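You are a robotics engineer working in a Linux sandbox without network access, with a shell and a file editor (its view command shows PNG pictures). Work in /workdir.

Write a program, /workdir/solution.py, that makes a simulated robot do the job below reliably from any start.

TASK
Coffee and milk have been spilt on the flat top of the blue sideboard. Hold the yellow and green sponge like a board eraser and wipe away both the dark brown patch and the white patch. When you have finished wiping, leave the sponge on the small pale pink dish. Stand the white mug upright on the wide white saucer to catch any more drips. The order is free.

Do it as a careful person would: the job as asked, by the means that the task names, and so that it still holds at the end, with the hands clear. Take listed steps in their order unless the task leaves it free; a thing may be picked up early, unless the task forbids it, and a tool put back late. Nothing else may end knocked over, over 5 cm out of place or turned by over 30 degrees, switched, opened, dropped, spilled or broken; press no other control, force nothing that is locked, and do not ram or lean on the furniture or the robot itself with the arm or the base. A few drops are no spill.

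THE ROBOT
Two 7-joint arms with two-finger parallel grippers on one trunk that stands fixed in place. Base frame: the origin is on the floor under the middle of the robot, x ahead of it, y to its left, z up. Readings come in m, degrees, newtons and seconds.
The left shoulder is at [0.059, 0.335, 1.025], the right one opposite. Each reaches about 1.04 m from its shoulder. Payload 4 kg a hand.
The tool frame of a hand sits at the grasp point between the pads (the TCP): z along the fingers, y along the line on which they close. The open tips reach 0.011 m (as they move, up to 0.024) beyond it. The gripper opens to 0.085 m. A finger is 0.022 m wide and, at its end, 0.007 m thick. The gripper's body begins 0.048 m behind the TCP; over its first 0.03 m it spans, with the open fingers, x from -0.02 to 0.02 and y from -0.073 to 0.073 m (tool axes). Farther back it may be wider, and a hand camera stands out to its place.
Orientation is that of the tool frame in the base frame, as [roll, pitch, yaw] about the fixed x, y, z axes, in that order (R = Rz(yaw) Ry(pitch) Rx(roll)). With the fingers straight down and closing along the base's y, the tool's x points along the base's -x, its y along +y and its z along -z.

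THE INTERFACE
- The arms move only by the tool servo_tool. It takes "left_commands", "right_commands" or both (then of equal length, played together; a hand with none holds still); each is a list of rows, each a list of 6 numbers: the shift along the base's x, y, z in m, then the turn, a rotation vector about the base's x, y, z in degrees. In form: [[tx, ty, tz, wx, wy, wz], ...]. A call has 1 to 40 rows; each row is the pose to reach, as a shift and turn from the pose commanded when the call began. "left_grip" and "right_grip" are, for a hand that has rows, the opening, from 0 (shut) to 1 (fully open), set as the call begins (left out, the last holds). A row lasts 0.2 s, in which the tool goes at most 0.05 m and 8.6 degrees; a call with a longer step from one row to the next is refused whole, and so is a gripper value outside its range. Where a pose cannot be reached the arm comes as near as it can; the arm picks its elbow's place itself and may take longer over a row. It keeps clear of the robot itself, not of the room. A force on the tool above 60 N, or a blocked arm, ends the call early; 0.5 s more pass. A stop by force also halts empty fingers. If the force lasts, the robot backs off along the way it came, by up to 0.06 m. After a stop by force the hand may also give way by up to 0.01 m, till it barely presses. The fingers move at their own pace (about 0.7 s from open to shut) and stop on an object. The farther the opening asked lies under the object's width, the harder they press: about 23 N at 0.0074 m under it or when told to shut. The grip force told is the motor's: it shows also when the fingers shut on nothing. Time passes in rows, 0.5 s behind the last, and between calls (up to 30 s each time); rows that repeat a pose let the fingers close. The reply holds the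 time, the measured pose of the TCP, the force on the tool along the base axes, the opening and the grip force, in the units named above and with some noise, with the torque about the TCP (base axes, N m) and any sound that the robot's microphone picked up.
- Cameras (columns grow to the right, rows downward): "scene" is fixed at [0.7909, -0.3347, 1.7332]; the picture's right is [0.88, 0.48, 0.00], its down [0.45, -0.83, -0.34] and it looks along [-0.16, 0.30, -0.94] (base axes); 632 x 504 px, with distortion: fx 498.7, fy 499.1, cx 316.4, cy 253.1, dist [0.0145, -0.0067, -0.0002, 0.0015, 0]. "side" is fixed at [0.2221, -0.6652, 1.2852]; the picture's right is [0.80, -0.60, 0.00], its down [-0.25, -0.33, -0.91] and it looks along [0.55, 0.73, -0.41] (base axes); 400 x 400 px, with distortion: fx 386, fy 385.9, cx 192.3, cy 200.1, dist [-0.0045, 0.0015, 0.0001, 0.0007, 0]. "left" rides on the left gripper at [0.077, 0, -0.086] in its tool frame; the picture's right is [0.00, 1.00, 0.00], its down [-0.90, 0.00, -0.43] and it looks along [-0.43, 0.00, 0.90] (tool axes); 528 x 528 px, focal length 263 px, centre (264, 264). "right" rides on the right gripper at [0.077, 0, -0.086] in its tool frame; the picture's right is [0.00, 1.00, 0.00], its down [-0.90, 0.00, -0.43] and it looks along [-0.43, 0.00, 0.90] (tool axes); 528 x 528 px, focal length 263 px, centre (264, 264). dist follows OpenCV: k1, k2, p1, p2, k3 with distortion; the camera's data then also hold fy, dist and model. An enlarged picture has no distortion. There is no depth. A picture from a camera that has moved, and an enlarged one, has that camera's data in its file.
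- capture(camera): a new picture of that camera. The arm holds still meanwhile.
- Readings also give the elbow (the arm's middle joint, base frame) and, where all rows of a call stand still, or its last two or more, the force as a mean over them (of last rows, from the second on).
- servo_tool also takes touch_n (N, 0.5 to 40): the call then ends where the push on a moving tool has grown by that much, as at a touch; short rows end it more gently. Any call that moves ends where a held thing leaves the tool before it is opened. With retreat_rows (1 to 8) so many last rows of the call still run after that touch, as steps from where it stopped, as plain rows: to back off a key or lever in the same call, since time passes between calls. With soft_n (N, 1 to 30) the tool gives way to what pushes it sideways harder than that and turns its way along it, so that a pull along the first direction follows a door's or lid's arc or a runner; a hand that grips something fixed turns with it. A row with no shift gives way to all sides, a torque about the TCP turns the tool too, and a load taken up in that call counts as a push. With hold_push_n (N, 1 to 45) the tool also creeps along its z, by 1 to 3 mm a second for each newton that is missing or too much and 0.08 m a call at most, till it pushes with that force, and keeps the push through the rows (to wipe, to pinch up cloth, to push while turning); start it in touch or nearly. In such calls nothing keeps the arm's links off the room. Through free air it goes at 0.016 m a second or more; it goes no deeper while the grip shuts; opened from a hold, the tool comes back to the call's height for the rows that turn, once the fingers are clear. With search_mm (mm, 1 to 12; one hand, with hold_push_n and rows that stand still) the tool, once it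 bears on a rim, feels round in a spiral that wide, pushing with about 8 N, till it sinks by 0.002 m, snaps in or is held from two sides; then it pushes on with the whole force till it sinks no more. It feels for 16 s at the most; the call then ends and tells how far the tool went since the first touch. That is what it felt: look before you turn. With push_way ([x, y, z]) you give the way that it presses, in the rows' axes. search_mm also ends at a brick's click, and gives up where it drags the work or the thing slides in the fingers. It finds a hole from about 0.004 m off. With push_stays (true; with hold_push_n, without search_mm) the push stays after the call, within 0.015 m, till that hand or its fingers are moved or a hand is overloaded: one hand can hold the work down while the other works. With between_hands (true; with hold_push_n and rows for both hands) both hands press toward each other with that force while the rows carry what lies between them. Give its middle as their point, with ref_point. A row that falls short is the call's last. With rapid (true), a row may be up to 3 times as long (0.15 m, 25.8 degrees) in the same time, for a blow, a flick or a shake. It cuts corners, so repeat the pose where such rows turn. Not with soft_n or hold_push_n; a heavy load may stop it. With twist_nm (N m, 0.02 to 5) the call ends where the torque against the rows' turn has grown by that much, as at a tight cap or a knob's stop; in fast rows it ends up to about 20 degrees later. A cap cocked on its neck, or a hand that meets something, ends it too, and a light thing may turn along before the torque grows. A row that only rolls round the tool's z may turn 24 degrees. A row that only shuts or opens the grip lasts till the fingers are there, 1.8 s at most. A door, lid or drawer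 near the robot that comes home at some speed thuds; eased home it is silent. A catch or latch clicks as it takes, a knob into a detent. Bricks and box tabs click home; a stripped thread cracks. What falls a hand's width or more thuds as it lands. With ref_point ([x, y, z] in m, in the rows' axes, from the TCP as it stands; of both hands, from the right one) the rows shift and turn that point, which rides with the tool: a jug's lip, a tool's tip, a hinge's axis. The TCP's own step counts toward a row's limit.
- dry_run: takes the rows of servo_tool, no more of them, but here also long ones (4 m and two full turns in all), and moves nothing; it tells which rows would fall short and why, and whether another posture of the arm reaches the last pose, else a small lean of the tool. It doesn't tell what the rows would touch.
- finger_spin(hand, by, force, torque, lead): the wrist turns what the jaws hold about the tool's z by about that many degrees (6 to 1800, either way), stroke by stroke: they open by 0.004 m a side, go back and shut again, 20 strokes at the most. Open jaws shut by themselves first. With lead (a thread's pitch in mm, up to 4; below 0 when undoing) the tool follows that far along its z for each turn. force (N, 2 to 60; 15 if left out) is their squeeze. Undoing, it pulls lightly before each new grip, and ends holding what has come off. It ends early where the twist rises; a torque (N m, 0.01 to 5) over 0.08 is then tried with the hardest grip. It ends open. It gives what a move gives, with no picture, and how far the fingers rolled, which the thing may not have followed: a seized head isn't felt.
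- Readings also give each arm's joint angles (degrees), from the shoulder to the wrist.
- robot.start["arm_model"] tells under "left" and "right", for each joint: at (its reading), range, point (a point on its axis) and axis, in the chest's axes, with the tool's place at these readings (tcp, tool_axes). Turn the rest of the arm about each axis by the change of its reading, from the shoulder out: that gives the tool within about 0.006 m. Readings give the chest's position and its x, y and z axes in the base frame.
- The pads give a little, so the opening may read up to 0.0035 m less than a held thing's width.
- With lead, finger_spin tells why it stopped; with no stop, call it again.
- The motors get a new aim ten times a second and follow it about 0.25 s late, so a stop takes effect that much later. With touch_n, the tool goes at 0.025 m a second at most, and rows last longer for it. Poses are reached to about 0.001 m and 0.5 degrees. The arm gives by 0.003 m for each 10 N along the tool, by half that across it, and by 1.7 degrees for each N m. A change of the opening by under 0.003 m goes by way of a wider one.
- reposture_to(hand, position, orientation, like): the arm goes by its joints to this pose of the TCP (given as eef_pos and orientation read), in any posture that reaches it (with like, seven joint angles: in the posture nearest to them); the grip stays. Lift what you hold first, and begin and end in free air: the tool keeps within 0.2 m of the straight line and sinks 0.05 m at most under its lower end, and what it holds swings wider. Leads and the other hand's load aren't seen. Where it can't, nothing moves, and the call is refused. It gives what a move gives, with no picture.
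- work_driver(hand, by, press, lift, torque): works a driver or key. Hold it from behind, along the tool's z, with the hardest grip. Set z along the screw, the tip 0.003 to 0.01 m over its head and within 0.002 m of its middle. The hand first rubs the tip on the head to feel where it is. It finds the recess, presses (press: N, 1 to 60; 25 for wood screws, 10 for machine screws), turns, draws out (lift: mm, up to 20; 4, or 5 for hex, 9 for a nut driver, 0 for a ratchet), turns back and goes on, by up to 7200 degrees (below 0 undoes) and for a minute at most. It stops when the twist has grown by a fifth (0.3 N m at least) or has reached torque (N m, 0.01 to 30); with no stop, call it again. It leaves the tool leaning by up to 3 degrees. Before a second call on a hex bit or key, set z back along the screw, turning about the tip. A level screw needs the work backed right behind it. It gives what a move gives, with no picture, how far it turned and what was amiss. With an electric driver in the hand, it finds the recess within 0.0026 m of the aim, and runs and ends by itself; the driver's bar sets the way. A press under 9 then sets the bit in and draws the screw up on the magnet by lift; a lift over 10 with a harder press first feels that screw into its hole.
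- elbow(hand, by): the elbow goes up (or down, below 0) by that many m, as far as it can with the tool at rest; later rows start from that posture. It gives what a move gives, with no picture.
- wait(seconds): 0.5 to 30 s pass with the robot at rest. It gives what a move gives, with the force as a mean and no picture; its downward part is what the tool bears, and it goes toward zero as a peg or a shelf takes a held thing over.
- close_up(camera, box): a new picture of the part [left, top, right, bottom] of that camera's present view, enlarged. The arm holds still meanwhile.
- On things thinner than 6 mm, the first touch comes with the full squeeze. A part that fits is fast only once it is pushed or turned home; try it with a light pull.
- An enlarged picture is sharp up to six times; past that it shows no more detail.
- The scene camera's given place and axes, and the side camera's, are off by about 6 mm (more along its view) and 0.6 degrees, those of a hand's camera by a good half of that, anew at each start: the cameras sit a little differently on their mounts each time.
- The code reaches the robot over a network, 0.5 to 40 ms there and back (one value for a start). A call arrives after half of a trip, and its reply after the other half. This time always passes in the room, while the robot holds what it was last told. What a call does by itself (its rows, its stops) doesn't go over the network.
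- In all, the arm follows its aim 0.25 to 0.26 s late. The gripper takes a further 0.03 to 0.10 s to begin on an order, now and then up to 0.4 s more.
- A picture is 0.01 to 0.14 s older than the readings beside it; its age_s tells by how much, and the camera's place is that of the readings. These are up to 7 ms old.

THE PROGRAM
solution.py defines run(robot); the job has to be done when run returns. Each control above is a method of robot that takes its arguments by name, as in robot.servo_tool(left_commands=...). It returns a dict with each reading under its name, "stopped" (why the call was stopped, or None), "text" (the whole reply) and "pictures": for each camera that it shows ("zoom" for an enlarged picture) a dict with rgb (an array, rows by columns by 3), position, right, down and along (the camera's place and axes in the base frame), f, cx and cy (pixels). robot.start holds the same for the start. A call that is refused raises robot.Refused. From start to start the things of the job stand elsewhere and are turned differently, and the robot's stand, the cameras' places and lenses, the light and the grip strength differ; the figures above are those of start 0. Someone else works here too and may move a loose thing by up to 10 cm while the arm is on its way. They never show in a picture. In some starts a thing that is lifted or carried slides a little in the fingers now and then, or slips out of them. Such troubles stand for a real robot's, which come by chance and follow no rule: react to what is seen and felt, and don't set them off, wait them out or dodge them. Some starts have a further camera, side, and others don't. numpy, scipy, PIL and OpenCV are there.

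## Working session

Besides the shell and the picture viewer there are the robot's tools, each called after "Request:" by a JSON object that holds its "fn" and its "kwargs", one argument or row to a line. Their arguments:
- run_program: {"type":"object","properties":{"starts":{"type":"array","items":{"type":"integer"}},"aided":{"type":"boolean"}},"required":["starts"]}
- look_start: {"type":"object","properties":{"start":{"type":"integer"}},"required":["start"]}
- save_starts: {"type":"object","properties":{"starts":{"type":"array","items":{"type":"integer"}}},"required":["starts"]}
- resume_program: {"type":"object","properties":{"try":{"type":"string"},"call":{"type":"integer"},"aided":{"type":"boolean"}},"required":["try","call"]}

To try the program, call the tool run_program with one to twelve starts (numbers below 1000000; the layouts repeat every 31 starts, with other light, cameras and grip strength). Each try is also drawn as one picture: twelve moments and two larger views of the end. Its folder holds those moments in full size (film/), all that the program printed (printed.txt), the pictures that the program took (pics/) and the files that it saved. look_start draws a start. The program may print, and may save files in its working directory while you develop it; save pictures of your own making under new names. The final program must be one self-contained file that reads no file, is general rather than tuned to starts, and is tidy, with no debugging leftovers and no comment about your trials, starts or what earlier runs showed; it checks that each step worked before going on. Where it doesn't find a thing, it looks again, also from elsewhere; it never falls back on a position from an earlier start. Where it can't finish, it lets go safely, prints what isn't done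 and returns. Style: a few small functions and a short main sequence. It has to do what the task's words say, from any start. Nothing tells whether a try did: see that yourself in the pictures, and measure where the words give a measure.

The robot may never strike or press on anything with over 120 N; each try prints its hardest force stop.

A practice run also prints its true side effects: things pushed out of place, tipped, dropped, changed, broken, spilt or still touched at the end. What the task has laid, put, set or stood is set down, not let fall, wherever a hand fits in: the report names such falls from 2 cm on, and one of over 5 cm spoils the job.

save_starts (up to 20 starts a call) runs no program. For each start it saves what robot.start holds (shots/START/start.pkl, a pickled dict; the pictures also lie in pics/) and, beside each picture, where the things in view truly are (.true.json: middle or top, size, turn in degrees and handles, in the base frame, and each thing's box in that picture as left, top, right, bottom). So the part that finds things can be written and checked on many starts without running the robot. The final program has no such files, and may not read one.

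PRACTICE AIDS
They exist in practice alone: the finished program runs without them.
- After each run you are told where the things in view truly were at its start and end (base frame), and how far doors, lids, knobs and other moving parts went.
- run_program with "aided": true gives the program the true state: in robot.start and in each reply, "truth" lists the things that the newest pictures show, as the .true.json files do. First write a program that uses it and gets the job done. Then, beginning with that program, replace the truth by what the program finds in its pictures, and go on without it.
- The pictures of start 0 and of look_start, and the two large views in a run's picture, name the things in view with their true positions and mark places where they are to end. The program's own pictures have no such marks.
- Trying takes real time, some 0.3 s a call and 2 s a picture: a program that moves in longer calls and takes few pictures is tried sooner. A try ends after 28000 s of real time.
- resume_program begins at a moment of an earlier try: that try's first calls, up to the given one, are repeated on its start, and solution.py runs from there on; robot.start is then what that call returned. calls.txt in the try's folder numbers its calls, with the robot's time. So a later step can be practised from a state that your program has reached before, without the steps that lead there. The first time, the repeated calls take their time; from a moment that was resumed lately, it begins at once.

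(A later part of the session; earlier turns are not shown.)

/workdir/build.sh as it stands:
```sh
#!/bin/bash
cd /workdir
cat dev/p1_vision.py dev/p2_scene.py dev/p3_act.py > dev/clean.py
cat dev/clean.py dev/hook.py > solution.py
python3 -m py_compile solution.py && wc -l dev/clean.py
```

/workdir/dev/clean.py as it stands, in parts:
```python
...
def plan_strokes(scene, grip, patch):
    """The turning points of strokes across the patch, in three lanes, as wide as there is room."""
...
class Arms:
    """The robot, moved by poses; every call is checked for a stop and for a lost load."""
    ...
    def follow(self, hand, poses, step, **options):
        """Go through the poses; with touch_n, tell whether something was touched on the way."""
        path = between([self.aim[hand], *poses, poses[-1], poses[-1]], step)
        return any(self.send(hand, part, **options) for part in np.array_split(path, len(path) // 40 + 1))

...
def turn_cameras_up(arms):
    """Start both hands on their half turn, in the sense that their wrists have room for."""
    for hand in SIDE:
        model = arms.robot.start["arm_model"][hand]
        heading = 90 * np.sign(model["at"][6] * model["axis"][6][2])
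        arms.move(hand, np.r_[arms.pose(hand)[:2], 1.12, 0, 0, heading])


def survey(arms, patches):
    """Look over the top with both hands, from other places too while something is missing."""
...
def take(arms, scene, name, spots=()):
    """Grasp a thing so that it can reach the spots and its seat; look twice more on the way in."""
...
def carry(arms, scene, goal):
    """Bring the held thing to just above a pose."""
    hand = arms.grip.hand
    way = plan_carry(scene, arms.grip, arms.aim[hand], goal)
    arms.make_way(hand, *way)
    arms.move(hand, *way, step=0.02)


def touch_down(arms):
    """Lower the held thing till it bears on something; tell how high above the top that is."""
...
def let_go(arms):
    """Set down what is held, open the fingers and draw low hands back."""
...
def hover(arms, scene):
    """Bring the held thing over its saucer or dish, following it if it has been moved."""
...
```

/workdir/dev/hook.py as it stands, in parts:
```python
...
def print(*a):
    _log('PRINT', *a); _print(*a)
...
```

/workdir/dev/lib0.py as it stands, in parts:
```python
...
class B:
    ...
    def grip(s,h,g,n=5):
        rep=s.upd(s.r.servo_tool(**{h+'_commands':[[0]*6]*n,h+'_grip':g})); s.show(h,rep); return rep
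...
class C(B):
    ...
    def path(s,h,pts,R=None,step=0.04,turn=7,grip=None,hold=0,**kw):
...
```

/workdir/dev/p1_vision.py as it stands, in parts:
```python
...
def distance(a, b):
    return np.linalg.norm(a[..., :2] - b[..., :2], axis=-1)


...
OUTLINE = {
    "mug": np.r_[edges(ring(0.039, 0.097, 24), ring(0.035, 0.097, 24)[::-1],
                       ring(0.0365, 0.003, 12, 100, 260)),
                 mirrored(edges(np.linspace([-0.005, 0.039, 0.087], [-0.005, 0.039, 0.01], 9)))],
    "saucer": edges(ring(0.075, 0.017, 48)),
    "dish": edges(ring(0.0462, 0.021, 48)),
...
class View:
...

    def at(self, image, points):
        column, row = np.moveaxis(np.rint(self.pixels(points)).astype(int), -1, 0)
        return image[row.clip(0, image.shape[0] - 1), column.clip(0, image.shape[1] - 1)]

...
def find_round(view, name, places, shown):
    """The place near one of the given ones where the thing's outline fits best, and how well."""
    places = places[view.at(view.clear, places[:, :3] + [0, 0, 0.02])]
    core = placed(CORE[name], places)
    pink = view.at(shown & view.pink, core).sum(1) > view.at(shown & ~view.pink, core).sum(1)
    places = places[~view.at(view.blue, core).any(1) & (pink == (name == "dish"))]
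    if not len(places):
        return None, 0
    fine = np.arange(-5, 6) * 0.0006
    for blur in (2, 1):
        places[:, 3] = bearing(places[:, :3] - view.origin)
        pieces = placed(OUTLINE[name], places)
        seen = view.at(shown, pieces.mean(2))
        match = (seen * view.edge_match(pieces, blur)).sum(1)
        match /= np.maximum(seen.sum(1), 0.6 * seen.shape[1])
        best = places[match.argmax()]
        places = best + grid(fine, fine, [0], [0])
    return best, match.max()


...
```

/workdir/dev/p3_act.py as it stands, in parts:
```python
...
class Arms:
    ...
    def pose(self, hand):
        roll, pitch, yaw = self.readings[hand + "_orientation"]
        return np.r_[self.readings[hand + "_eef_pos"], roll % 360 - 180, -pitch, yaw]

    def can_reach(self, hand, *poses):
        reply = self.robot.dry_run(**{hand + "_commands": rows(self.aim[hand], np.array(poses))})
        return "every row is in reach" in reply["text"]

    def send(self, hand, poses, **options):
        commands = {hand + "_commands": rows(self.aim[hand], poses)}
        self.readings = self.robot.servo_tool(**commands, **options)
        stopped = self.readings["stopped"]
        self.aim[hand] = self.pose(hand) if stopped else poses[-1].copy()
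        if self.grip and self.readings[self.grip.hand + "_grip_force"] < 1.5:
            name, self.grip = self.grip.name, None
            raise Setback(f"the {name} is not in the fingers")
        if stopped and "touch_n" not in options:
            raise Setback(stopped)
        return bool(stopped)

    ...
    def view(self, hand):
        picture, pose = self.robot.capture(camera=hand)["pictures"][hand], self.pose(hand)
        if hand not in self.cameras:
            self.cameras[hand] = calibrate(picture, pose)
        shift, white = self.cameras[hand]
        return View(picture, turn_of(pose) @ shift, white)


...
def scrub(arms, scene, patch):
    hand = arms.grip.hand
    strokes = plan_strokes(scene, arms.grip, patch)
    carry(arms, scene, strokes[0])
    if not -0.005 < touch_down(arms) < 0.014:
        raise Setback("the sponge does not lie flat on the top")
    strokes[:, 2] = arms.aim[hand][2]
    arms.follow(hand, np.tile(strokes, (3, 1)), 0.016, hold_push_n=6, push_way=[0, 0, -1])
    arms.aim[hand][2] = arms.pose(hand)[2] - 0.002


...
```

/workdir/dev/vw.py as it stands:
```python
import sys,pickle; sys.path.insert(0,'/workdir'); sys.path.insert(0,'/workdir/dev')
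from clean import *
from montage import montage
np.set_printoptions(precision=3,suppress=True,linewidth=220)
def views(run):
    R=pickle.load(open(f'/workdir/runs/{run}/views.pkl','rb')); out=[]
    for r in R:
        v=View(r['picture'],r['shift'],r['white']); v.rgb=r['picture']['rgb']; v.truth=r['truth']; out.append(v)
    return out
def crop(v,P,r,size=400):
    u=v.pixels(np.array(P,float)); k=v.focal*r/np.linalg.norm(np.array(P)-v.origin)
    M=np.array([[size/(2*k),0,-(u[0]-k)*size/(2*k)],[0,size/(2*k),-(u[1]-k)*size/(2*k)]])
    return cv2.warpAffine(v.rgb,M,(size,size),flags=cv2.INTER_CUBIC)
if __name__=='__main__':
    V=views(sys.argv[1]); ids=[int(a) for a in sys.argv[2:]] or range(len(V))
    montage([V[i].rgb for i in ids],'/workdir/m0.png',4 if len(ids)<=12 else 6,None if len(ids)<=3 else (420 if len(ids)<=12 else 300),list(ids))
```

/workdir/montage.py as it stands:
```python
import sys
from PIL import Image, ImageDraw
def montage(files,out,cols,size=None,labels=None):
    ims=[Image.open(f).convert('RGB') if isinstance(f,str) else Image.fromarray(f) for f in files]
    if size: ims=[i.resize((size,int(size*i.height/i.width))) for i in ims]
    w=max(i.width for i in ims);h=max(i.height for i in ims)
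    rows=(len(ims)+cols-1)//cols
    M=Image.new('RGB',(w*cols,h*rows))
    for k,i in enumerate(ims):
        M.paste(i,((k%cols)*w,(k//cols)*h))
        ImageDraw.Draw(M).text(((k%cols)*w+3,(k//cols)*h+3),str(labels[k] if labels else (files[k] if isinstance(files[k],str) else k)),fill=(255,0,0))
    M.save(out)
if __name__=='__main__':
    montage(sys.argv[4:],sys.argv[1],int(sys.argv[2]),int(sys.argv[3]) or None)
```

```bash
cd /workdir && for s in 0 1 9; do echo "== $s"; grep -v "^>\|^< let_go\|capture\|dry every\|sponge \[\|dish \[\|saucer \[\|locate [sd]" runs/009_start$s/log.txt | cut -c1-230 | sed -n '5,48p'; done
```

```text
== 0
    view 0 onge[0.684,-0.175,0.816] dish[0.831,-0.312,0.814,166.0,0]  mug[0.842,0.133,0.849,102.0,0] ucer[0.851,-0.111,0.81,156.0,0]  box[0.729,0.402,0.836,-72.0,0]
    view 1 onge[0.684,-0.175,0.816] dish[0.831,-0.312,0.814,166.0,0]  mug[0.842,0.133,0.849,102.0,0] ucer[0.851,-0.111,0.81,156.0,0]  box[0.729,0.402,0.836,-72.0,0]
       mug [  0.846   0.116   0.8   -23.903] 0.67
       mug [ 0.843  0.116  0.8   56.317] 0.64
    locate mug True [  0.844   0.116   0.8   102.   ]
       dish None 0.00
< survey 3.8s ({'sponge': array([  0.684,  -0.174,   0.794, -83.765]), 'saucer': array([ 0.851, -0.11 ,  0.8  , 25.803]), 'mug': array([  0.844,   0.116,   0.8  , 102.   ]), 'dish': array([  0.838,  -0.312,   0.8  , -23.01 ])}, [(
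< left_to_do 0.0s ['coffee', 'milk', 'mug', 'sponge']
< plan_grasp 1.3s ('right', array([ 0.844,  0.116,  0.883,  0.   , 65.   , 60.   ]))
  #8 t 23.5 l 7  [0.5698, 0.3891, 1.1721] [-179.8, -28.1, -14.9] F [0.1, -0.8, 0.2] T [0.0, 0.0, 0.01] w 0.0852 0.1  
  #9 t 26.8 r 14  [0.7967, 0.0278, 0.9497] [-179.5, -65.0, 59.7] F [-0.2, -0.2, -0.2] T [-0.01, 0.0, 0.0] w 0.085 0.1  
    view 2 onge[0.684,-0.175,0.816] dish[0.831,-0.312,0.814,166.0,0]  mug[0.82,0.049,0.849,103.0,0] ucer[0.851,-0.111,0.81,156.0,0]  box[0.729,0.402,0.836,-72.0,0]
       mug None 0.00
    locate mug False [  0.844   0.116   0.8   102.   ]
PRINT Setback: the mug is no longer where it was
  #11 t 30.1 r 14  [0.5904, -0.2196, 1.1664] [-179.6, -28.1, 0.0] F [-0.5, 0.7, 0.3] T [0.02, 0.01, 0.02] w 0.085 0.0  
  #12 t 32.0 l 7  [0.5901, 0.2209, 1.1681] [-180.0, -27.9, 0.1] F [1.2, 0.6, 0.3] T [0.02, -0.03, 0.02] w 0.0852 0.1  
    view 3 onge[0.684,-0.175,0.816] dish[0.831,-0.312,0.814,166.0,0]  mug[0.82,0.049,0.849,103.0,0] ucer[0.851,-0.111,0.81,156.0,0]  box[0.729,0.402,0.836,-72.0,0]
    view 4 onge[0.684,-0.175,0.816] dish[0.831,-0.312,0.814,166.0,0]  mug[0.82,0.049,0.849,103.0,0] ucer[0.851,-0.111,0.81,156.0,0]  box[0.729,0.402,0.836,-72.0,0]
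       mug [  0.824   0.031   0.8   -42.185] 0.67
       mug [ 0.821  0.031  0.8   51.091] 0.68
    locate mug True [  0.823   0.031   0.8   105.   ]
       dish None 0.00
< survey 2.2s ({'sponge': array([ 0.684, -0.175,  0.795, 96.452]), 'saucer': array([ 0.851, -0.11 ,  0.8  , 25.65 ]), 'mug': array([  0.823,   0.031,   0.8  , 105.   ]), 'dish': array([  0.838,  -0.313,   0.8  , -23.035])}, [('cof
< left_to_do 0.0s ['coffee', 'milk', 'mug', 'sponge']
< plan_grasp 1.1s ('right', array([ 0.823,  0.031,  0.883,  0.   , 60.   , 65.   ]))
  #16 t 36.9 l 5  [0.5699, 0.3039, 1.1714] [-179.8, -28.2, -15.2] F [0.0, 1.0, 0.2] T [0.03, 0.01, 0.01] w 0.0852 0.1  
  #17 t 40.4 r 15  [0.7827, -0.0561, 0.9497] [-179.7, -59.9, 65.0] F [0.2, 0.1, 0.5] T [-0.01, -0.01, 0.01] w 0.085 0.1  
    view 5 onge[0.684,-0.175,0.816] dish[0.831,-0.312,0.814,166.0,0]  mug[0.82,0.049,0.849,103.0,0] ucer[0.851,-0.111,0.81,156.0,0]  box[0.729,0.402,0.836,-72.0,0]
       mug [ 0.823  0.03   0.8   64.919] 0.72
    locate mug True [  0.823   0.03    0.8   102.   ]
< plan_grasp 0.8s ('right', array([ 0.823,  0.03 ,  0.883,  0.   , 60.   , 65.   ]))
  #20 t 42.8 r 5  [0.8023, -0.0161, 0.9127] [-179.8, -59.8, 65.1] F [-0.6, -0.2, -0.4] T [0.0, 0.0, -0.03] w 0.085 0.0  
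    view 6 onge[0.684,-0.175,0.816] dish[0.831,-0.312,0.814,166.0,0]  mug[0.82,0.049,0.849,103.0,0] ucer[0.851,-0.111,0.81,156.0,0]  box[0.729,0.402,0.836,-72.0,0]
       mug [ 0.823  0.031  0.8   65.15 ] 0.68
    locate mug True [  0.823   0.031   0.8   102.   ]
  #22 t 46.3 r 9 {'touch_n': 4} [0.8229, 0.0295, 0.8827] [-179.7, -59.9, 65.0] F [-0.6, 0.2, 0.7] T [0.0, 0.0, 0.0] w 0.085 0.0  
  #23 t 48.2 r 6 {'right_grip': 0.7764705882352941} [0.8231, 0.0293, 0.883] [-179.7, -59.9, 65.0] F [0.5, 0.1, 1.0] T [0.03, -0.04, -0.01] w 0.078 22.8  
< take 2.3s 
< plan_seat 0.0s [ 0.851 -0.11   0.889  0.    60.    20.   ]
PRINT Setback: there is no free way for the mug
  #24 t 51.7 r 4 {'touch_n': 3} [0.823, 0.0293, 0.883] [-179.7, -60.0, 65.0] F [1.4, -0.2, 0.7] T [0.09, -0.01, -0.01] w 0.078 23.1 stopped in row 2 (right hand): the force on the tool changed by as much as was asked; the commande
< touch_down 0.0s 0.0
  #25 t 53.6 r 6 {'right_grip': 1.0} [0.8231, 0.0293, 0.8831] [-179.7, -60.0, 65.0] F [-0.2, 0.3, -0.1] T [-0.05, 0.02, -0.01] w 0.0852 0.1  
== 1
    view 0 onge[0.652,-0.166,0.816] dish[0.654,-0.341,0.814,163.0,0]  mug[0.884,0.168,0.849,137.0,0] ucer[0.83,-0.065,0.81,113.0,0]  box[0.729,0.401,0.836,-72.0,0]
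    view 1 onge[0.652,-0.166,0.816] dish[0.654,-0.341,0.814,163.0,0]  mug[0.884,0.168,0.849,137.0,0] ucer[0.83,-0.065,0.81,113.0,0]  box[0.729,0.401,0.836,-72.0,0]
       mug [  0.898   0.158   0.8   -12.952] 0.65
       mug [ 0.892  0.153  0.8   53.523] 0.63
    locate mug True [  0.895   0.156   0.8   138.   ]
       dish None 0.00
< survey 3.8s ({'sponge': array([ 0.653, -0.166,  0.796, 33.634]), 'saucer': array([ 0.831, -0.065,  0.8  , 35.873]), 'mug': array([  0.895,   0.156,   0.8  , 138.   ]), 'dish': array([  0.659,  -0.345,   0.8  , -72.226])}, [('cof
< left_to_do 0.0s ['coffee', 'milk', 'mug', 'sponge']
< plan_grasp 1.1s ('left', array([  0.895,   0.156,   0.883,   0.   ,  40.   , -25.   ]))
  #8 t 22.8 r 5  [0.5687, -0.1738, 1.1711] [-179.9, -28.1, 15.1] F [-0.2, 0.3, 0.2] T [0.0, -0.01, -0.01] w 0.085 0.1  
  #9 t 25.4 l 10  [0.8313, 0.1882, 0.9684] [179.9, -39.7, -24.9] F [-0.1, -0.5, -0.1] T [0.0, 0.01, 0.01] w 0.0852 0.1  
    view 2 onge[0.652,-0.166,0.816] dish[0.654,-0.341,0.814,163.0,0]  mug[0.884,0.168,0.849,137.0,0] ucer[0.83,-0.065,0.81,113.0,0]  box[0.729,0.401,0.836,-72.0,0]
       mug [  0.896   0.156   0.8   -26.796] 0.44
    locate mug True [  0.896   0.156   0.8   138.   ]
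< plan_grasp 0.8s ('left', array([  0.896,   0.156,   0.883,   0.   ,  40.   , -15.   ]))
  #12 t 28.0 l 6  [0.8586, 0.1656, 0.9296] [-179.9, -40.2, -15.1] F [-0.3, 0.3, -0.1] T [0.0, 0.03, 0.01] w 0.0852 0.0  
    view 3 onge[0.652,-0.166,0.816] dish[0.654,-0.341,0.814,163.0,0]  mug[0.884,0.168,0.849,137.0,0] ucer[0.83,-0.065,0.81,113.0,0]  box[0.729,0.401,0.836,-72.0,0]
       mug [  0.896   0.156   0.8   -12.924] 0.29
    locate mug False [  0.896   0.156   0.8   138.   ]
PRINT Setback: the mug is no longer where it was
  #14 t 30.5 l 10  [0.7897, 0.1835, 1.0141] [-179.9, -40.2, -15.1] F [-0.3, 0.2, 0.8] T [0.02, 0.02, -0.01] w 0.0852 0.0  
  #15 t 31.6 l 3  [0.7901, 0.1846, 1.0129] [-179.9, -39.7, -15.1] F [1.1, -0.5, -0.8] T [0.0, -0.02, -0.02] w 0.0852 0.1  
PRINT Setback: the left hand fell short of its aim
  #16 t 33.2 r 5  [0.5891, -0.2208, 1.1663] [-179.9, -27.9, 0.2] F [-0.9, -0.5, 0.1] T [-0.01, 0.02, 0.0] w 0.085 0.0  
  #17 t 35.5 l 9  [0.5909, 0.2153, 1.1668] [179.6, -28.3, 0.5] F [0.3, 0.5, 0.2] T [0.0, -0.04, -0.02] w 0.0852 0.0  
  #18 t 36.6 l 3  [0.5898, 0.2213, 1.1679] [-179.7, -28.0, -0.4] F [0.0, 0.0, 0.3] T [-0.01, -0.03, -0.02] w 0.0852 0.1  
    view 4 onge[0.652,-0.166,0.816] dish[0.654,-0.341,0.814,163.0,0]  mug[0.884,0.168,0.849,137.0,0] ucer[0.83,-0.065,0.81,113.0,0]  box[0.729,0.401,0.836,-72.0,0]
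    view 5 onge[0.652,-0.166,0.816] dish[0.654,-0.341,0.814,163.0,0]  mug[0.884,0.168,0.849,137.0,0] ucer[0.83,-0.065,0.81,113.0,0]  box[0.729,0.401,0.836,-72.0,0]
       mug [  0.897   0.158   0.8   -12.634] 0.64
       mug [ 0.891  0.154  0.8   53.752] 0.63
    locate mug True [  0.895   0.156   0.8   138.   ]
       dish None 0.00
< survey 2.7s ({'sponge': array([ 0.652, -0.167,  0.797, 33.947]), 'saucer': array([ 0.831, -0.066,  0.8  , 36.076]), 'mug': array([  0.895,   0.156,   0.8  , 138.   ]), 'dish': array([  0.66 ,  -0.345,   0.8  , -71.798])}, [('cof
< left_to_do 0.0s ['coffee', 'milk', 'mug', 'sponge']
< plan_grasp 1.3s ('left', array([  0.895,   0.156,   0.883,   0.   ,  40.   , -25.   ]))
  #22 t 42.2 r 5  [0.5693, -0.1739, 1.1692] [-180.0, -27.9, 14.8] F [0.0, 0.3, -0.1] T [0.02, -0.03, 0.01] w 0.085 0.0  
  #23 t 44.7 l 10  [0.8323, 0.19, 0.9672] [-179.6, -39.9, -25.3] F [-0.7, 0.2, 0.0] T [0.02, 0.01, -0.01] w 0.0852 0.0  
  #24 t 45.8 l 3  [0.8302, 0.1867, 0.9679] [180.0, -39.9, -25.1] F [0.8, 0.2, 0.0] T [-0.05, 0.0, 0.02] w 0.0852 0.1  
    view 6 onge[0.652,-0.166,0.816] dish[0.654,-0.341,0.814,163.0,0]  mug[0.884,0.168,0.849,137.0,0] ucer[0.83,-0.065,0.81,113.0,0]  box[0.729,0.401,0.836,-72.0,0]
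       mug [  0.896   0.156   0.8   -25.16 ] 0.43
    locate mug True [  0.896   0.156   0.8   138.   ]
< plan_grasp 0.9s ('left', array([  0.896,   0.156,   0.883,   0.   ,  40.   , -15.   ]))
  #27 t 48.5 l 6  [0.8571, 0.1678, 0.9293] [180.0, -39.9, -15.4] F [-0.3, 0.1, 1.2] T [0.04, 0.03, 0.0] w 0.0852 0.0  
    view 7 onge[0.652,-0.166,0.816] dish[0.654,-0.341,0.814,163.0,0]  mug[0.884,0.168,0.849,137.0,0] ucer[0.83,-0.065,0.81,113.0,0]  box[0.729,0.401,0.836,-72.0,0]
== 9
    view 0 onge[0.588,-0.314,0.816] dish[0.872,-0.34,0.814,19.0,0]  mug[0.904,0.402,0.849,106.0,0] ucer[0.835,0.142,0.81,-126.0,0]  box[0.729,0.451,0.836,-72.0,0]
    view 1 onge[0.588,-0.314,0.816] dish[0.872,-0.34,0.814,19.0,0]  mug[0.904,0.402,0.849,106.0,0] ucer[0.835,0.142,0.81,-126.0,0]  box[0.729,0.451,0.836,-72.0,0]
       sponge None 0.00
       mug [ 0.911  0.382  0.8   28.522] 0.62
       mug [  0.892  -0.341   0.8   -23.792] 0.11
    locate mug True [  0.911   0.382   0.8   108.   ]
       dish None 0.00
< survey 3.9s ({'sponge': array([ 0.588, -0.313,  0.798, 83.236]), 'saucer': array([  0.838,   0.142,   0.8  , -20.483]), 'mug': array([  0.911,   0.382,   0.8  , 108.   ]), 'dish': array([  0.864,  -0.342,   0.8  , -26.389])}, [(
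< left_to_do 0.0s ['coffee', 'milk', 'mug', 'sponge']
< plan_grasp 1.3s ('left', array([  0.911,   0.382,   0.883,   0.   ,  40.   , -20.   ]))
  #8 t 23.1 r 5  [0.5692, -0.1382, 1.1708] [179.8, -28.1, 15.2] F [-0.2, 0.9, 0.1] T [0.02, -0.02, 0.0] w 0.0851 0.0  
  #9 t 26.1 l 12  [0.8442, 0.4074, 0.9651] [179.9, -39.9, -19.7] F [0.5, -0.1, 0.5] T [-0.04, -0.01, 0.02] w 0.085 0.1  
    view 2 onge[0.588,-0.314,0.816] dish[0.872,-0.34,0.814,19.0,0]  mug[0.892,0.345,0.849,105.0,0] ucer[0.835,0.142,0.81,-126.0,0]  box[0.729,0.451,0.836,-72.0,0]
       mug None 0.00
    locate mug False [  0.911   0.382   0.8   108.   ]
PRINT Setback: the mug is no longer where it was
  #11 t 27.7 r 5  [0.5907, -0.2188, 1.1674] [180.0, -28.1, 0.1] F [0.3, -0.2, 0.5] T [0.03, 0.02, -0.01] w 0.0851 0.1  
  #12 t 30.7 l 12  [0.5897, 0.2223, 1.1676] [-180.0, -28.1, -0.1] F [-0.2, -0.3, 0.2] T [-0.01, 0.0, 0.04] w 0.085 0.1  
    view 3 onge[0.588,-0.314,0.816] dish[0.872,-0.34,0.814,19.0,0]  mug[0.892,0.345,0.849,105.0,0] ucer[0.835,0.142,0.81,-126.0,0]  box[0.729,0.451,0.836,-72.0,0]
    view 4 onge[0.588,-0.314,0.816] dish[0.872,-0.34,0.814,19.0,0]  mug[0.892,0.345,0.849,105.0,0] ucer[0.835,0.142,0.81,-126.0,0]  box[0.729,0.451,0.836,-72.0,0]
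       sponge None 0.00
       mug [ 0.899  0.326  0.8   19.446] 0.62
       mug [  0.893  -0.339   0.8   -23.711] 0.11
    locate mug True [  0.899   0.326   0.8   108.   ]
       dish None 0.00
< survey 3.0s ({'sponge': array([ 0.588, -0.314,  0.795, 83.417]), 'saucer': array([  0.837,   0.142,   0.8  , -21.16 ]), 'mug': array([  0.899,   0.326,   0.8  , 108.   ]), 'dish': array([  0.865,  -0.342,   0.8  , -26.521])}, [(
< left_to_do 0.0s ['coffee', 'milk', 'mug', 'sponge']
< plan_grasp 1.2s ('left', array([  0.899,   0.326,   0.883,   0.   ,  35.   , -25.   ]))
  #16 t 36.4 r 5  [0.5691, -0.1407, 1.1718] [179.8, -28.1, 15.1] F [0.1, 0.7, 0.5] T [0.01, -0.03, 0.01] w 0.0851 0.0  
  #17 t 39.2 l 11  [0.8389, 0.3507, 0.9742] [179.8, -35.1, -25.0] F [-0.7, -0.1, 0.5] T [-0.04, -0.02, -0.01] w 0.085 0.0  
  #18 t 40.3 l 3  [0.8424, 0.3525, 0.9733] [-179.9, -34.7, -25.1] F [-0.1, 0.3, 0.3] T [-0.01, 0.03, 0.01] w 0.085 0.1  
    view 5 onge[0.588,-0.314,0.816] dish[0.872,-0.34,0.814,19.0,0]  mug[0.892,0.345,0.849,105.0,0] ucer[0.835,0.142,0.81,-126.0,0]  box[0.729,0.451,0.836,-72.0,0]
       mug [  0.896   0.326   0.8   -29.987] 0.40
    locate mug True [  0.896   0.326   0.8   108.   ]
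< plan_grasp 1.0s ('left', array([  0.896,   0.326,   0.883,   0.   ,  35.   , -25.   ]))
  #21 t 43.0 l 5  [0.8673, 0.3399, 0.9313] [-179.8, -34.8, -25.1] F [-0.2, -0.5, -0.6] T [0.03, 0.05, -0.01] w 0.085 0.1  
    view 6 onge[0.588,-0.314,0.816] dish[0.872,-0.34,0.814,19.0,0]  mug[0.892,0.345,0.849,105.0,0] ucer[0.835,0.142,0.81,-126.0,0]  box[0.729,0.451,0.836,-72.0,0]
       mug [  0.896   0.326   0.8   -34.418] 0.26
    locate mug False [  0.896   0.326   0.8   108.   ]
PRINT Setback: the mug is no longer where it was
  #23 t 45.8 l 11  [0.8101, 0.3686, 1.0209] [-179.8, -34.9, -25.1] F [0.3, 0.6, 0.7] T [-0.02, -0.02, 0.01] w 0.085 0.1  
  #24 t 47.4 r 5  [0.589, -0.2205, 1.1683] [-180.0, -28.1, 0.2] F [-0.5, 0.0, -1.0] T [0.0, 0.02, 0.01] w 0.0851 0.1  
  #25 t 49.9 l 10  [0.591, 0.2217, 1.1677] [-179.8, -27.9, 0.0] F [0.3, -0.4, 0.3] T [0.03, 0.0, 0.01] w 0.085 0.2  
    view 7 onge[0.588,-0.314,0.816] dish[0.872,-0.34,0.814,19.0,0]  mug[0.892,0.345,0.849,105.0,0] ucer[0.835,0.142,0.81,-126.0,0]  box[0.729,0.451,0.836,-72.0,0]
```

```bash
cd /workdir && cat > /tmp/a.py <<'EOF'
import sys; sys.path.insert(0,'/workdir/dev')
from vw import *
A=views('009_start1'); B=views('009_start9'); C=views('009_start0')
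montage([A[2].rgb,A[3].rgb,B[5].rgb,B[6].rgb,C[5].rgb,C[6].rgb],'/workdir/m0.png',3,480)
EOF
python3 /tmp/a.py
```

```text
(no output)
```

View /workdir/m0.png

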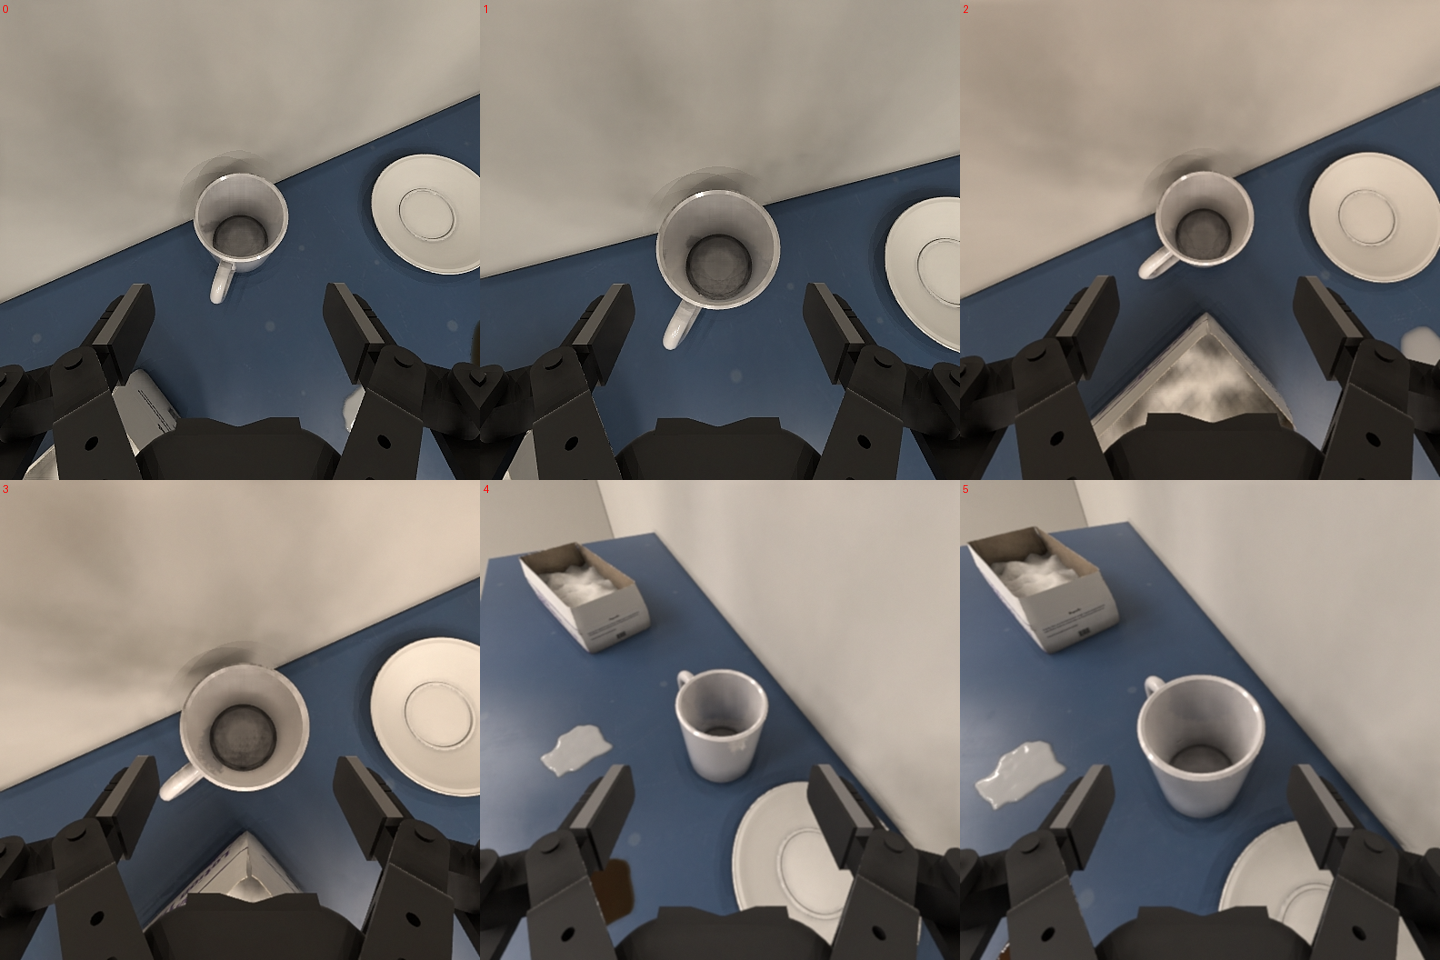

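```bash
cd /workdir && python3 - <<'EOF'
def sub(s,a,b,n=1):
    assert s.count(a)>=1,a
    return s.replace(a,b)
s=open('dev/p1_vision.py').read()
s=sub(s,'''        seen = view.at(shown, pieces.mean(2))
''','''        seen = view.at(shown, pieces.mean(2))
        if name == "mug":
            depth = 0.097 - OUTLINE[name][..., 2].mean(1)
            at_rim = view.raised(pieces.mean(2), depth)
            seen &= (depth < 0.001) | (distance(at_rim, places[:, None]) > 0.04)
''')
s=sub(s,'''    def at(self, image, points):''','''    def raised(self, points, height):
        """Where the lines of sight to the points pass so much higher."""
        sight = self.origin - points
        return points + sight * (height / sight[..., 2])[..., None]

    def at(self, image, points):''')
open('dev/p1_vision.py','w').write(s)
s=open('dev/p3_act.py').read()
s=sub(s,'''        self.aim[hand] = self.pose(hand) if stopped else poses[-1].copy()
''','''        self.aim[hand] = self.pose(hand) if stopped else (poses[-1] + 180) % 360 - 180
''')
open('dev/p3_act.py','w').write(s)
EOF
./build.sh
```

```text
695 dev/clean.py
```

Request:
{"fn": "run_program", "kwargs": {
  "starts": [1,9,3,4,6,7,8,10,12,17],
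  "aided": true
}}

```text
start 1: the program ran to its end; ended at 173 s after 71 calls; force stops 0; side effects: none; picture: runs/010_start1/film.png
truly, at the start (base frame, m): sponge middle [0.652, -0.166, 0.816]; shell dish middle [0.654, -0.341, 0.814], turned 163.0 degrees; white mug middle [0.884, 0.168, 0.849], turned 137.0 degrees; saucer middle [0.83, -0.065, 0.81], turned 113.0 degrees
truly, at the end (base frame, m): sponge middle [0.657, -0.343, 0.842]; shell dish middle [0.654, -0.341, 0.814], turned 163.0 degrees; white mug middle [0.82, -0.049, 0.855], turned 123.0 degrees; saucer middle [0.83, -0.065, 0.81], turned 113.0 degrees; tissue box middle [0.729, 0.401, 0.836], turned -72.0 degrees
truly, parts that move: top wrapping sideboard drawer slides from 0 (shut) to 308 (open) mm: 0 at the start, 0 to 0 on the way, 0 at the end; middle wrapping sideboard drawer slides from 0 (shut) to 308 (open) mm: 0 at the start, 0 to 0 on the way, 0 at the end
Done.

start 9: the program ran to its end; ended at 158 s after 61 calls; force stops 0; side effects: none; picture: runs/010_start9/film.png
truly, at the start (base frame, m): sponge middle [0.588, -0.314, 0.816]; shell dish middle [0.872, -0.34, 0.814], turned 19.0 degrees; white mug middle [0.904, 0.402, 0.849], turned 106.0 degrees; saucer middle [0.835, 0.142, 0.81], turned -126.0 degrees
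truly, at the end (base frame, m): sponge middle [0.864, -0.343, 0.842]; shell dish middle [0.872, -0.34, 0.814], turned 19.0 degrees; white mug middle [0.833, 0.159, 0.855], turned 111.0 degrees; saucer middle [0.835, 0.142, 0.81], turned -126.0 degrees; tissue box middle [0.729, 0.451, 0.836], turned -72.0 degrees
Done.

start 3: the program ran to its end; ended at 151 s after 60 calls; force stops 0; side effects: none; picture: runs/010_start3/film.png
truly, at the start (base frame, m): sponge middle [0.662, -0.221, 0.816]; shell dish middle [0.82, -0.238, 0.814], turned 36.0 degrees; white mug middle [0.831, 0.079, 0.849], turned -7.0 degrees; saucer middle [0.865, -0.066, 0.81], turned 173.0 degrees
truly, at the end (base frame, m): sponge middle [0.812, -0.241, 0.842]; shell dish middle [0.82, -0.238, 0.814], turned 36.0 degrees; white mug middle [0.88, -0.076, 0.855], turned -37.0 degrees; saucer middle [0.865, -0.066, 0.81], turned 173.0 degrees; tissue box middle [0.729, 0.351, 0.836], turned -72.0 degrees
truly, parts that move: top wrapping sideboard drawer slides from 0 (shut) to 308 (open) mm: 0 at the start, 0 to 0 on the way, 0 at the end; middle wrapping sideboard drawer slides from 0 (shut) to 308 (open) mm: 0 at the start, 0 to 0 on the way, 0 at the end
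Done.

start 4: the program ran to its end; ended at 167 s after 64 calls; force stops 0; side effects: none; picture: runs/010_start4/film.png
truly, at the start (base frame, m): sponge middle [0.568, -0.045, 0.816]; shell dish middle [0.773, -0.274, 0.814], turned 172.0 degrees; white mug middle [0.887, 0.142, 0.849], turned 164.0 degrees; saucer middle [0.846, -0.059, 0.81], turned -109.0 degrees; tissue box middle [0.729, 0.401, 0.836], turned -72.0 degrees
truly, at the end (base frame, m): sponge middle [0.769, -0.271, 0.842]; shell dish middle [0.773, -0.274, 0.814], turned 172.0 degrees; white mug middle [0.832, -0.05, 0.855], turned 140.0 degrees; saucer middle [0.846, -0.059, 0.81], turned -109.0 degrees; tissue box middle [0.729, 0.401, 0.836], turned -72.0 degrees
truly, parts that move: top wrapping sideboard drawer slides from 0 (shut) to 308 (open) mm: 0 at the start, 0 to 0 on the way, 0 at the end
Done.

start 6: the program ran to its end; ended at 161 s after 60 calls; force stops 0; side effects: none; picture: runs/010_start6/film.png
truly, at the start (base frame, m): sponge middle [0.752, -0.225, 0.816]; shell dish middle [0.823, -0.423, 0.814], turned -59.0 degrees; white mug middle [0.84, 0.161, 0.849], turned 109.0 degrees; saucer middle [0.924, -0.159, 0.81], turned -161.0 degrees
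truly, at the end (base frame, m): sponge middle [0.82, -0.417, 0.842]; shell dish middle [0.823, -0.423, 0.814], turned -59.0 degrees; white mug middle [0.933, -0.145, 0.855], turned 54.0 degrees; saucer middle [0.924, -0.159, 0.81], turned -161.0 degrees; tissue box middle [0.779, 0.402, 0.836], turned -72.0 degrees
truly, parts that move: top wrapping sideboard drawer slides from 0 (shut) to 308 (open) mm: 0 at the start, 0 to 0 on the way, 0 at the end
Done.

start 7: the program ran to its end; ended at 165 s after 62 calls; force stops 0; side effects: none; picture: runs/010_start7/film.png
truly, at the start (base frame, m): sponge middle [0.69, -0.251, 0.816]; shell dish middle [0.887, -0.227, 0.814], turned 79.0 degrees; white mug middle [0.815, 0.179, 0.849], turned 156.0 degrees; saucer middle [0.87, -0.009, 0.81], turned -37.0 degrees
truly, at the end (base frame, m): sponge middle [0.886, -0.233, 0.842]; shell dish middle [0.887, -0.227, 0.814], turned 79.0 degrees; white mug middle [0.854, -0.001, 0.855], turned 151.0 degrees; saucer middle [0.87, -0.009, 0.81], turned -37.0 degrees; tissue box middle [0.729, 0.452, 0.836], turned -72.0 degrees
truly, parts that move: top wrapping sideboard drawer slides from 0 (shut) to 308 (open) mm: 0 at the start, 0 to 0 on the way, 0 at the end; right wrapping sideboard door turns from 0 (shut) to 108 (open) degrees: 0 at the start, 0 to 0 on the way, 0 at the end
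Done.

start 8: the program ran to its end; ended at 171 s after 64 calls; force stops 0; side effects: none; picture: runs/010_start8/film.png
truly, at the start (base frame, m): sponge middle [0.673, -0.242, 0.816]; shell dish middle [0.842, -0.347, 0.814], turned -113.0 degrees; white mug middle [0.87, 0.209, 0.849], turned -145.0 degrees; saucer middle [0.85, -0.117, 0.81], turned 4.0 degrees
truly, at the end (base frame, m): sponge middle [0.841, -0.339, 0.842]; shell dish middle [0.842, -0.347, 0.814], turned -113.0 degrees; white mug middle [0.833, -0.114, 0.855], turned 160.0 degrees; saucer middle [0.85, -0.117, 0.81], turned 4.0 degrees; tissue box middle [0.729, 0.451, 0.836], turned -72.0 degrees
Done.

start 10: the program ran to its end; ended at 164 s after 67 calls; force stops 0; side effects: none; picture: runs/010_start10/film.png
truly, at the start (base frame, m): sponge middle [0.615, -0.25, 0.816]; shell dish middle [0.797, -0.273, 0.814], turned 131.0 degrees; white mug middle [0.872, 0.13, 0.849], turned -87.0 degrees; saucer middle [0.854, -0.053, 0.81], turned 135.0 degrees
truly, at the end (base frame, m): sponge middle [0.795, -0.272, 0.842]; shell dish middle [0.797, -0.273, 0.814], turned 131.0 degrees; white mug middle [0.864, -0.072, 0.855], turned -62.0 degrees; saucer middle [0.854, -0.053, 0.81], turned 135.0 degrees; tissue box middle [0.729, 0.401, 0.836], turned -72.0 degrees
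truly, parts that move: top wrapping sideboard drawer slides from 0 (shut) to 308 (open) mm: 0 at the start, 0 to 0 on the way, 0 at the end; right wrapping sideboard door turns from 0 (shut) to 108 (open) degrees: 0 at the start, 0 to 0 on the way, 0 at the end; middle wrapping sideboard drawer slides from 0 (shut) to 308 (open) mm: 0 at the start, 0 to 0 on the way, 0 at the end
Done.

start 12: the program ran to its end; ended at 162 s after 63 calls; force stops 0; side effects: none; picture: runs/010_start12/film.png
truly, at the start (base frame, m): sponge middle [0.694, -0.254, 0.816]; shell dish middle [0.945, -0.166, 0.814], turned -49.0 degrees; white mug middle [0.941, 0.173, 0.849], turned 164.0 degrees; saucer middle [0.918, 0.019, 0.81], turned -172.0 degrees; tissue box middle [0.779, 0.401, 0.836], turned -72.0 degrees
truly, at the end (base frame, m): sponge middle [0.945, -0.159, 0.842]; shell dish middle [0.945, -0.166, 0.814], turned -49.0 degrees; white mug middle [0.904, 0.028, 0.855], turned 154.0 degrees; saucer middle [0.918, 0.019, 0.81], turned -172.0 degrees; tissue box middle [0.779, 0.401, 0.836], turned -72.0 degrees
truly, parts that move: top wrapping sideboard drawer slides from 0 (shut) to 308 (open) mm: 0 at the start, 0 to 0 on the way, 0 at the end; right wrapping sideboard door turns from 0 (shut) to 108 (open) degrees: 0 at the start, 0 to 0 on the way, 0 at the end
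Done.

start 17: the program ran to its end; ended at 182 s after 75 calls; force stops 0; side effects: none; picture: runs/010_start17/film.png
truly, at the start (base frame, m): sponge middle [0.778, -0.454, 0.816]; shell dish middle [0.754, -0.256, 0.814], turned 28.0 degrees; white mug middle [0.911, 0.133, 0.849], turned 147.0 degrees; saucer middle [0.921, -0.117, 0.81], turned -96.0 degrees
truly, at the end (base frame, m): sponge middle [0.755, -0.258, 0.842]; shell dish middle [0.754, -0.256, 0.814], turned 28.0 degrees; white mug middle [0.917, -0.102, 0.855], turned 127.0 degrees; saucer middle [0.921, -0.117, 0.81], turned -96.0 degrees; tissue box middle [0.779, 0.351, 0.836], turned -72.0 degrees
truly, parts that move: top wrapping sideboard drawer slides from 0 (shut) to 308 (open) mm: 0 at the start, 0 to 0 on the way, 0 at the end; right wrapping sideboard door turns from 0 (shut) to 108 (open) degrees: 0 at the start, 0 to 0 on the way, 0 at the end; middle wrapping sideboard drawer slides from 0 (shut) to 308 (open) mm: 0 at the start, 0 to 0 on the way, 0 at the end
Setback: the mug is no longer where it was
Done.
```

```bash
cd /workdir && cat > dev/summ.py <<'EOF'
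import sys,re,glob,ast; sys.path.insert(0,'/workdir/dev')
from vw import *
def num(s): return np.array(ast.literal_eval(s),float)
def body(T):
    m=T['white mug']; a=np.radians(m['yaw']); d=T['shell dish']; b=np.radians(d['yaw'])
    return dict(mug=np.array(m['centre'][:2])-0.0195*np.array([np.cos(a),np.sin(a)]),dish=np.array(d['centre'][:2])-0.007*np.array([np.cos(b),np.sin(b)]),saucer=np.array(T['saucer']['centre'][:2]),sponge=np.array(T['sponge']['centre'][:2]))
if __name__=='__main__':
  ims=[];lab=[]
  runs=sorted((r for p in sys.argv[1:] for r in glob.glob(f'/workdir/runs/{p}*')),key=lambda r:(r.split('/')[-1][:3],int(r.split('start')[1])))
  for r in runs:
    name=r.split('/')[-1]; L=open(r+'/log.txt').read().split('\n'); V=views(name); txt=name
    if V[-1].truth:
        c=body(V[-1].truth); txt+=' mug %.0f(t%s) sp %.0f'%(distance(c['mug'],c['saucer'])*1e3,V[-1].truth['white mug']['tilt'],distance(c['sponge'],c['dish'])*1e3)
    big=[];snd=[]
    for l in L:
        m=re.match(r'\s+#(\d+) t .*? F (\[.*?\]) T (\[.*?\]) w (\S+) (\S+)',l)
        if m:
            F=num(m[2])
            if 'hold_push' not in l and 'stopped' not in l and np.linalg.norm(F)>(6.5 if '_grip' in l else 4.2): big.append('#%s%s'%(m[1],F.tolist()))
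            if 'hold_push' in l and np.linalg.norm(F)>11: big.append('#%s%s'%(m[1],F.tolist()))
            if "['" in l: snd.append('#'+m[1]+l[l.index("['"):][:80])
    txt+=' td '+' '.join('%.0f'%(float(l.split()[-1])*1e3) for l in L if l.startswith('< touch_down'))
    txt+=' lift '+' '.join('%.3f'%float(l.split('[[')[1].split()[2]) for l in L if l.startswith('< plan_carry'))
    txt+=' grasp '+' '.join(re.sub(r"\s|array|[\(\)\[\]']",'',l.split('s (')[1]).replace('.,',',') for l in [l for l in L if l.startswith('< plan_grasp')][1::2])
    txt+=' dryfail %d'%sum('dry' in l and 'every row' not in l for l in L)
    print(txt,big or '',snd or '',[l[6:].replace('Setback: ','')[:60] for l in L if l.startswith('PRINT') and 'Done.' not in l] or '')
    p=[l for l in L if l.startswith('< survey')][0]; m=re.findall(r"'(?:coffee|milk)', array\((\[.*?\])\)",p); P=np.mean([num(x) for x in m],0)
    ims.append(crop(V[-2],[P[0]+.06,P[1]-.02,.8],.2,380)); lab.append(name)
  montage(ims,'/workdir/m0.png',5,None,lab)
EOF
python3 dev/summ.py 010
```

```text
010_start1 mug 1(t0) sp 4 td 7 8 8 31 lift 0.913 0.862 0.862 0.877 grasp left,0.897,0.156,0.883,0,40,-15. right,0.651,-0.167,0.832,0,20,33.438 dryfail 0   
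010_start3 mug 2(t0) sp 3 td 6 7 7 31 lift 0.913 0.862 0.862 0.877 grasp left,0.811,0.083,0.883,0,50,-10. right,0.661,-0.221,0.832,0,30,-14.126 dryfail 0   
010_start4 mug 4(t0) sp 12 td 6 8 7 31 lift 0.913 0.862 0.862 0.877 0.877 grasp left,0.903,0.137,0.883,0,40,-5. right,0.569,-0.045,0.832,0,20,93.708 dryfail 0   
010_start6 mug 3(t0) sp 1 td 6 8 8 31 lift 0.913 0.862 0.862 0.877 grasp right,0.845,0.142,0.883,0,70,65. right,0.751,-0.224,0.832,0,30,-39.528 dryfail 0   
010_start7 mug 2(t0) sp 1 td 6 6 6 30 lift 0.913 0.862 0.862 0.877 grasp left,0.831,0.171,0.883,0,40,-15. right,0.689,-0.249,0.832,0,40,-66.189 dryfail 0   
010_start8 mug 4(t0) sp 4 td 7 8 8 32 lift 0.913 0.862 0.862 0.877 grasp left,0.884,0.219,0.883,0,45,25. right,0.67,-0.241,0.832,0,30,-16.158 dryfail 0   
010_start9 mug 5(t0) sp 2 td 6 6 7 30 lift 0.913 0.862 0.862 0.877 grasp left,0.909,0.383,0.883,0,40,-15. right,0.587,-0.315,0.832,0,30,82.907 dryfail 0   
010_start10 mug 2(t0) sp 9 td 6 6 7 31 lift 0.913 0.862 0.862 0.877 0.877 grasp left,0.871,0.149,0.883,0,60,-55. right,0.614,-0.252,0.832,0,30,-9.578 dryfail 0   
010_start12 mug 4(t0) sp 5 td 6 7 7 31 lift 0.913 0.862 0.862 0.877 grasp left,0.959,0.168,0.883,0,50,-10. right,0.69,-0.252,0.832,0,45,-14.791 dryfail 0   
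010_start17 mug 8(t0) sp 7 td 7 10 10 34 lift 0.918 0.877 0.862 0.877 grasp left,0.872,0.143,0.888,0,60,-10. right,0.778,-0.455,0.832,0,30,-81.48 dryfail 0   ['the mug is no longer where it was']
```

View /workdir/m0.png

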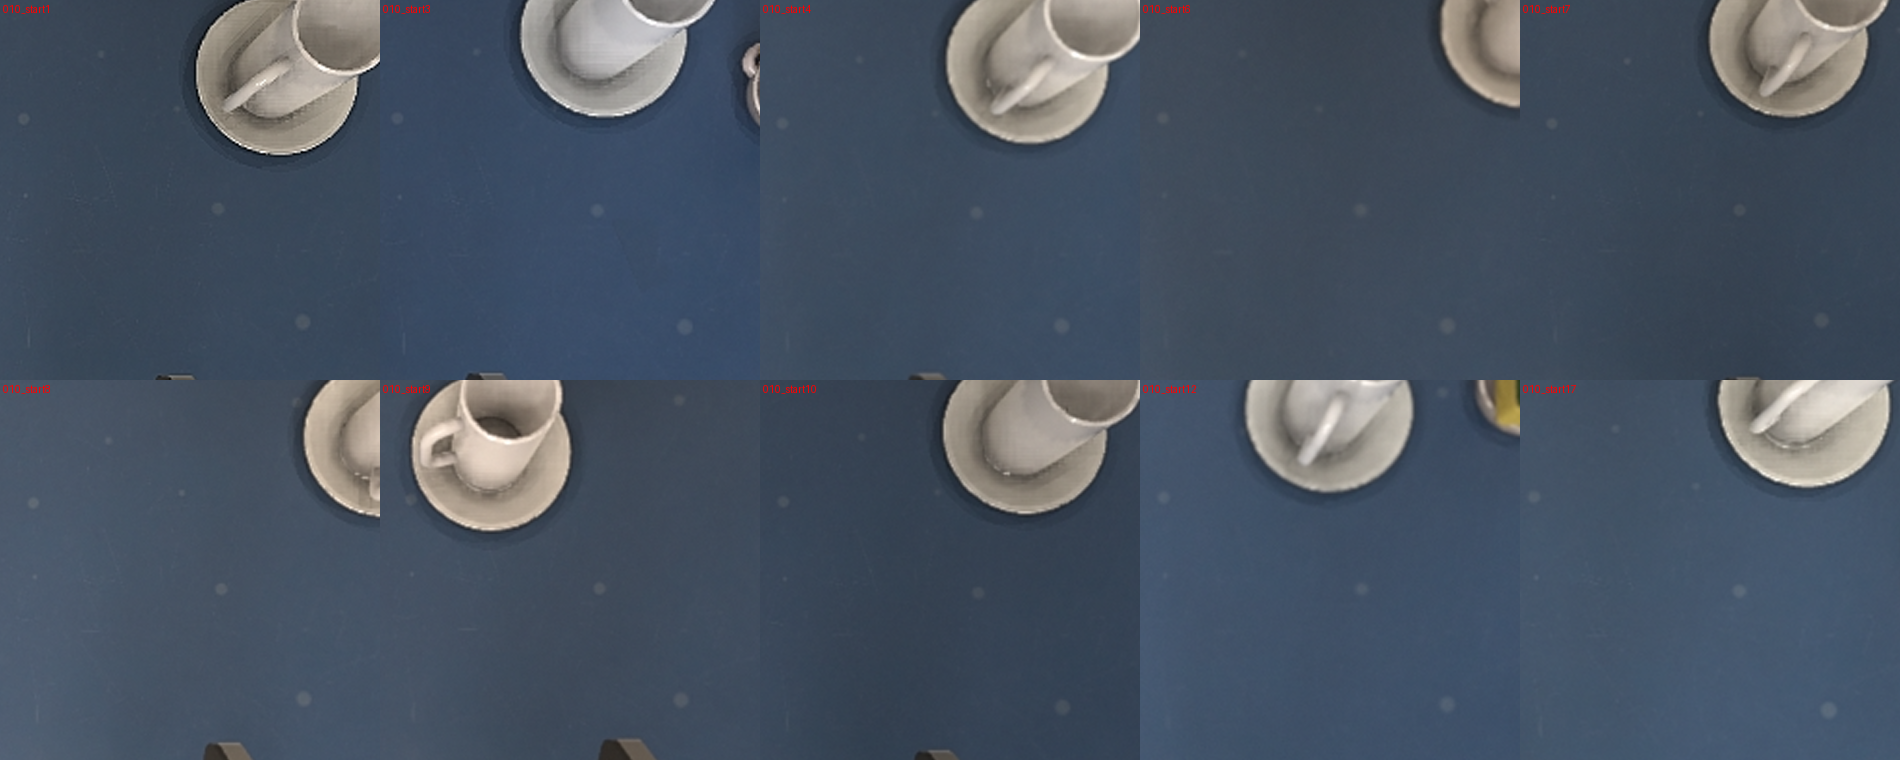

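```bash
cd /workdir && cat dev/clean.py dev/hook.py > solution.py && cat >> solution.py <<'EOF'
def _run(robot):
    arms, patches = Arms(robot), {}
    turn_cameras_up(arms); scene = survey(arms, patches); P = [patches['milk'], patches['coffee']]
    _pk.dump(patches, open('patches.pkl', 'wb'))
    take(arms, scene, "sponge", [p.mean(0) for p in P]); hand = arms.grip.hand
    for k in range(6):
        for p in P:
            st = np.tile(plan_strokes(scene, arms.grip, p), (3, 1))[2 * k:2 * k + 3]
            carry(arms, scene, st[0]); touch_down(arms); st[:, 2] = arms.aim[hand][2]
            arms.follow(hand, st, 0.016, hold_push_n=6, push_way=[0, 0, -1]); arms.aim[hand][2] = arms.pose(hand)[2] - 0.002
        hover(arms, scene)
    let_go(arms)
EOF
```

```text
(no output)
```

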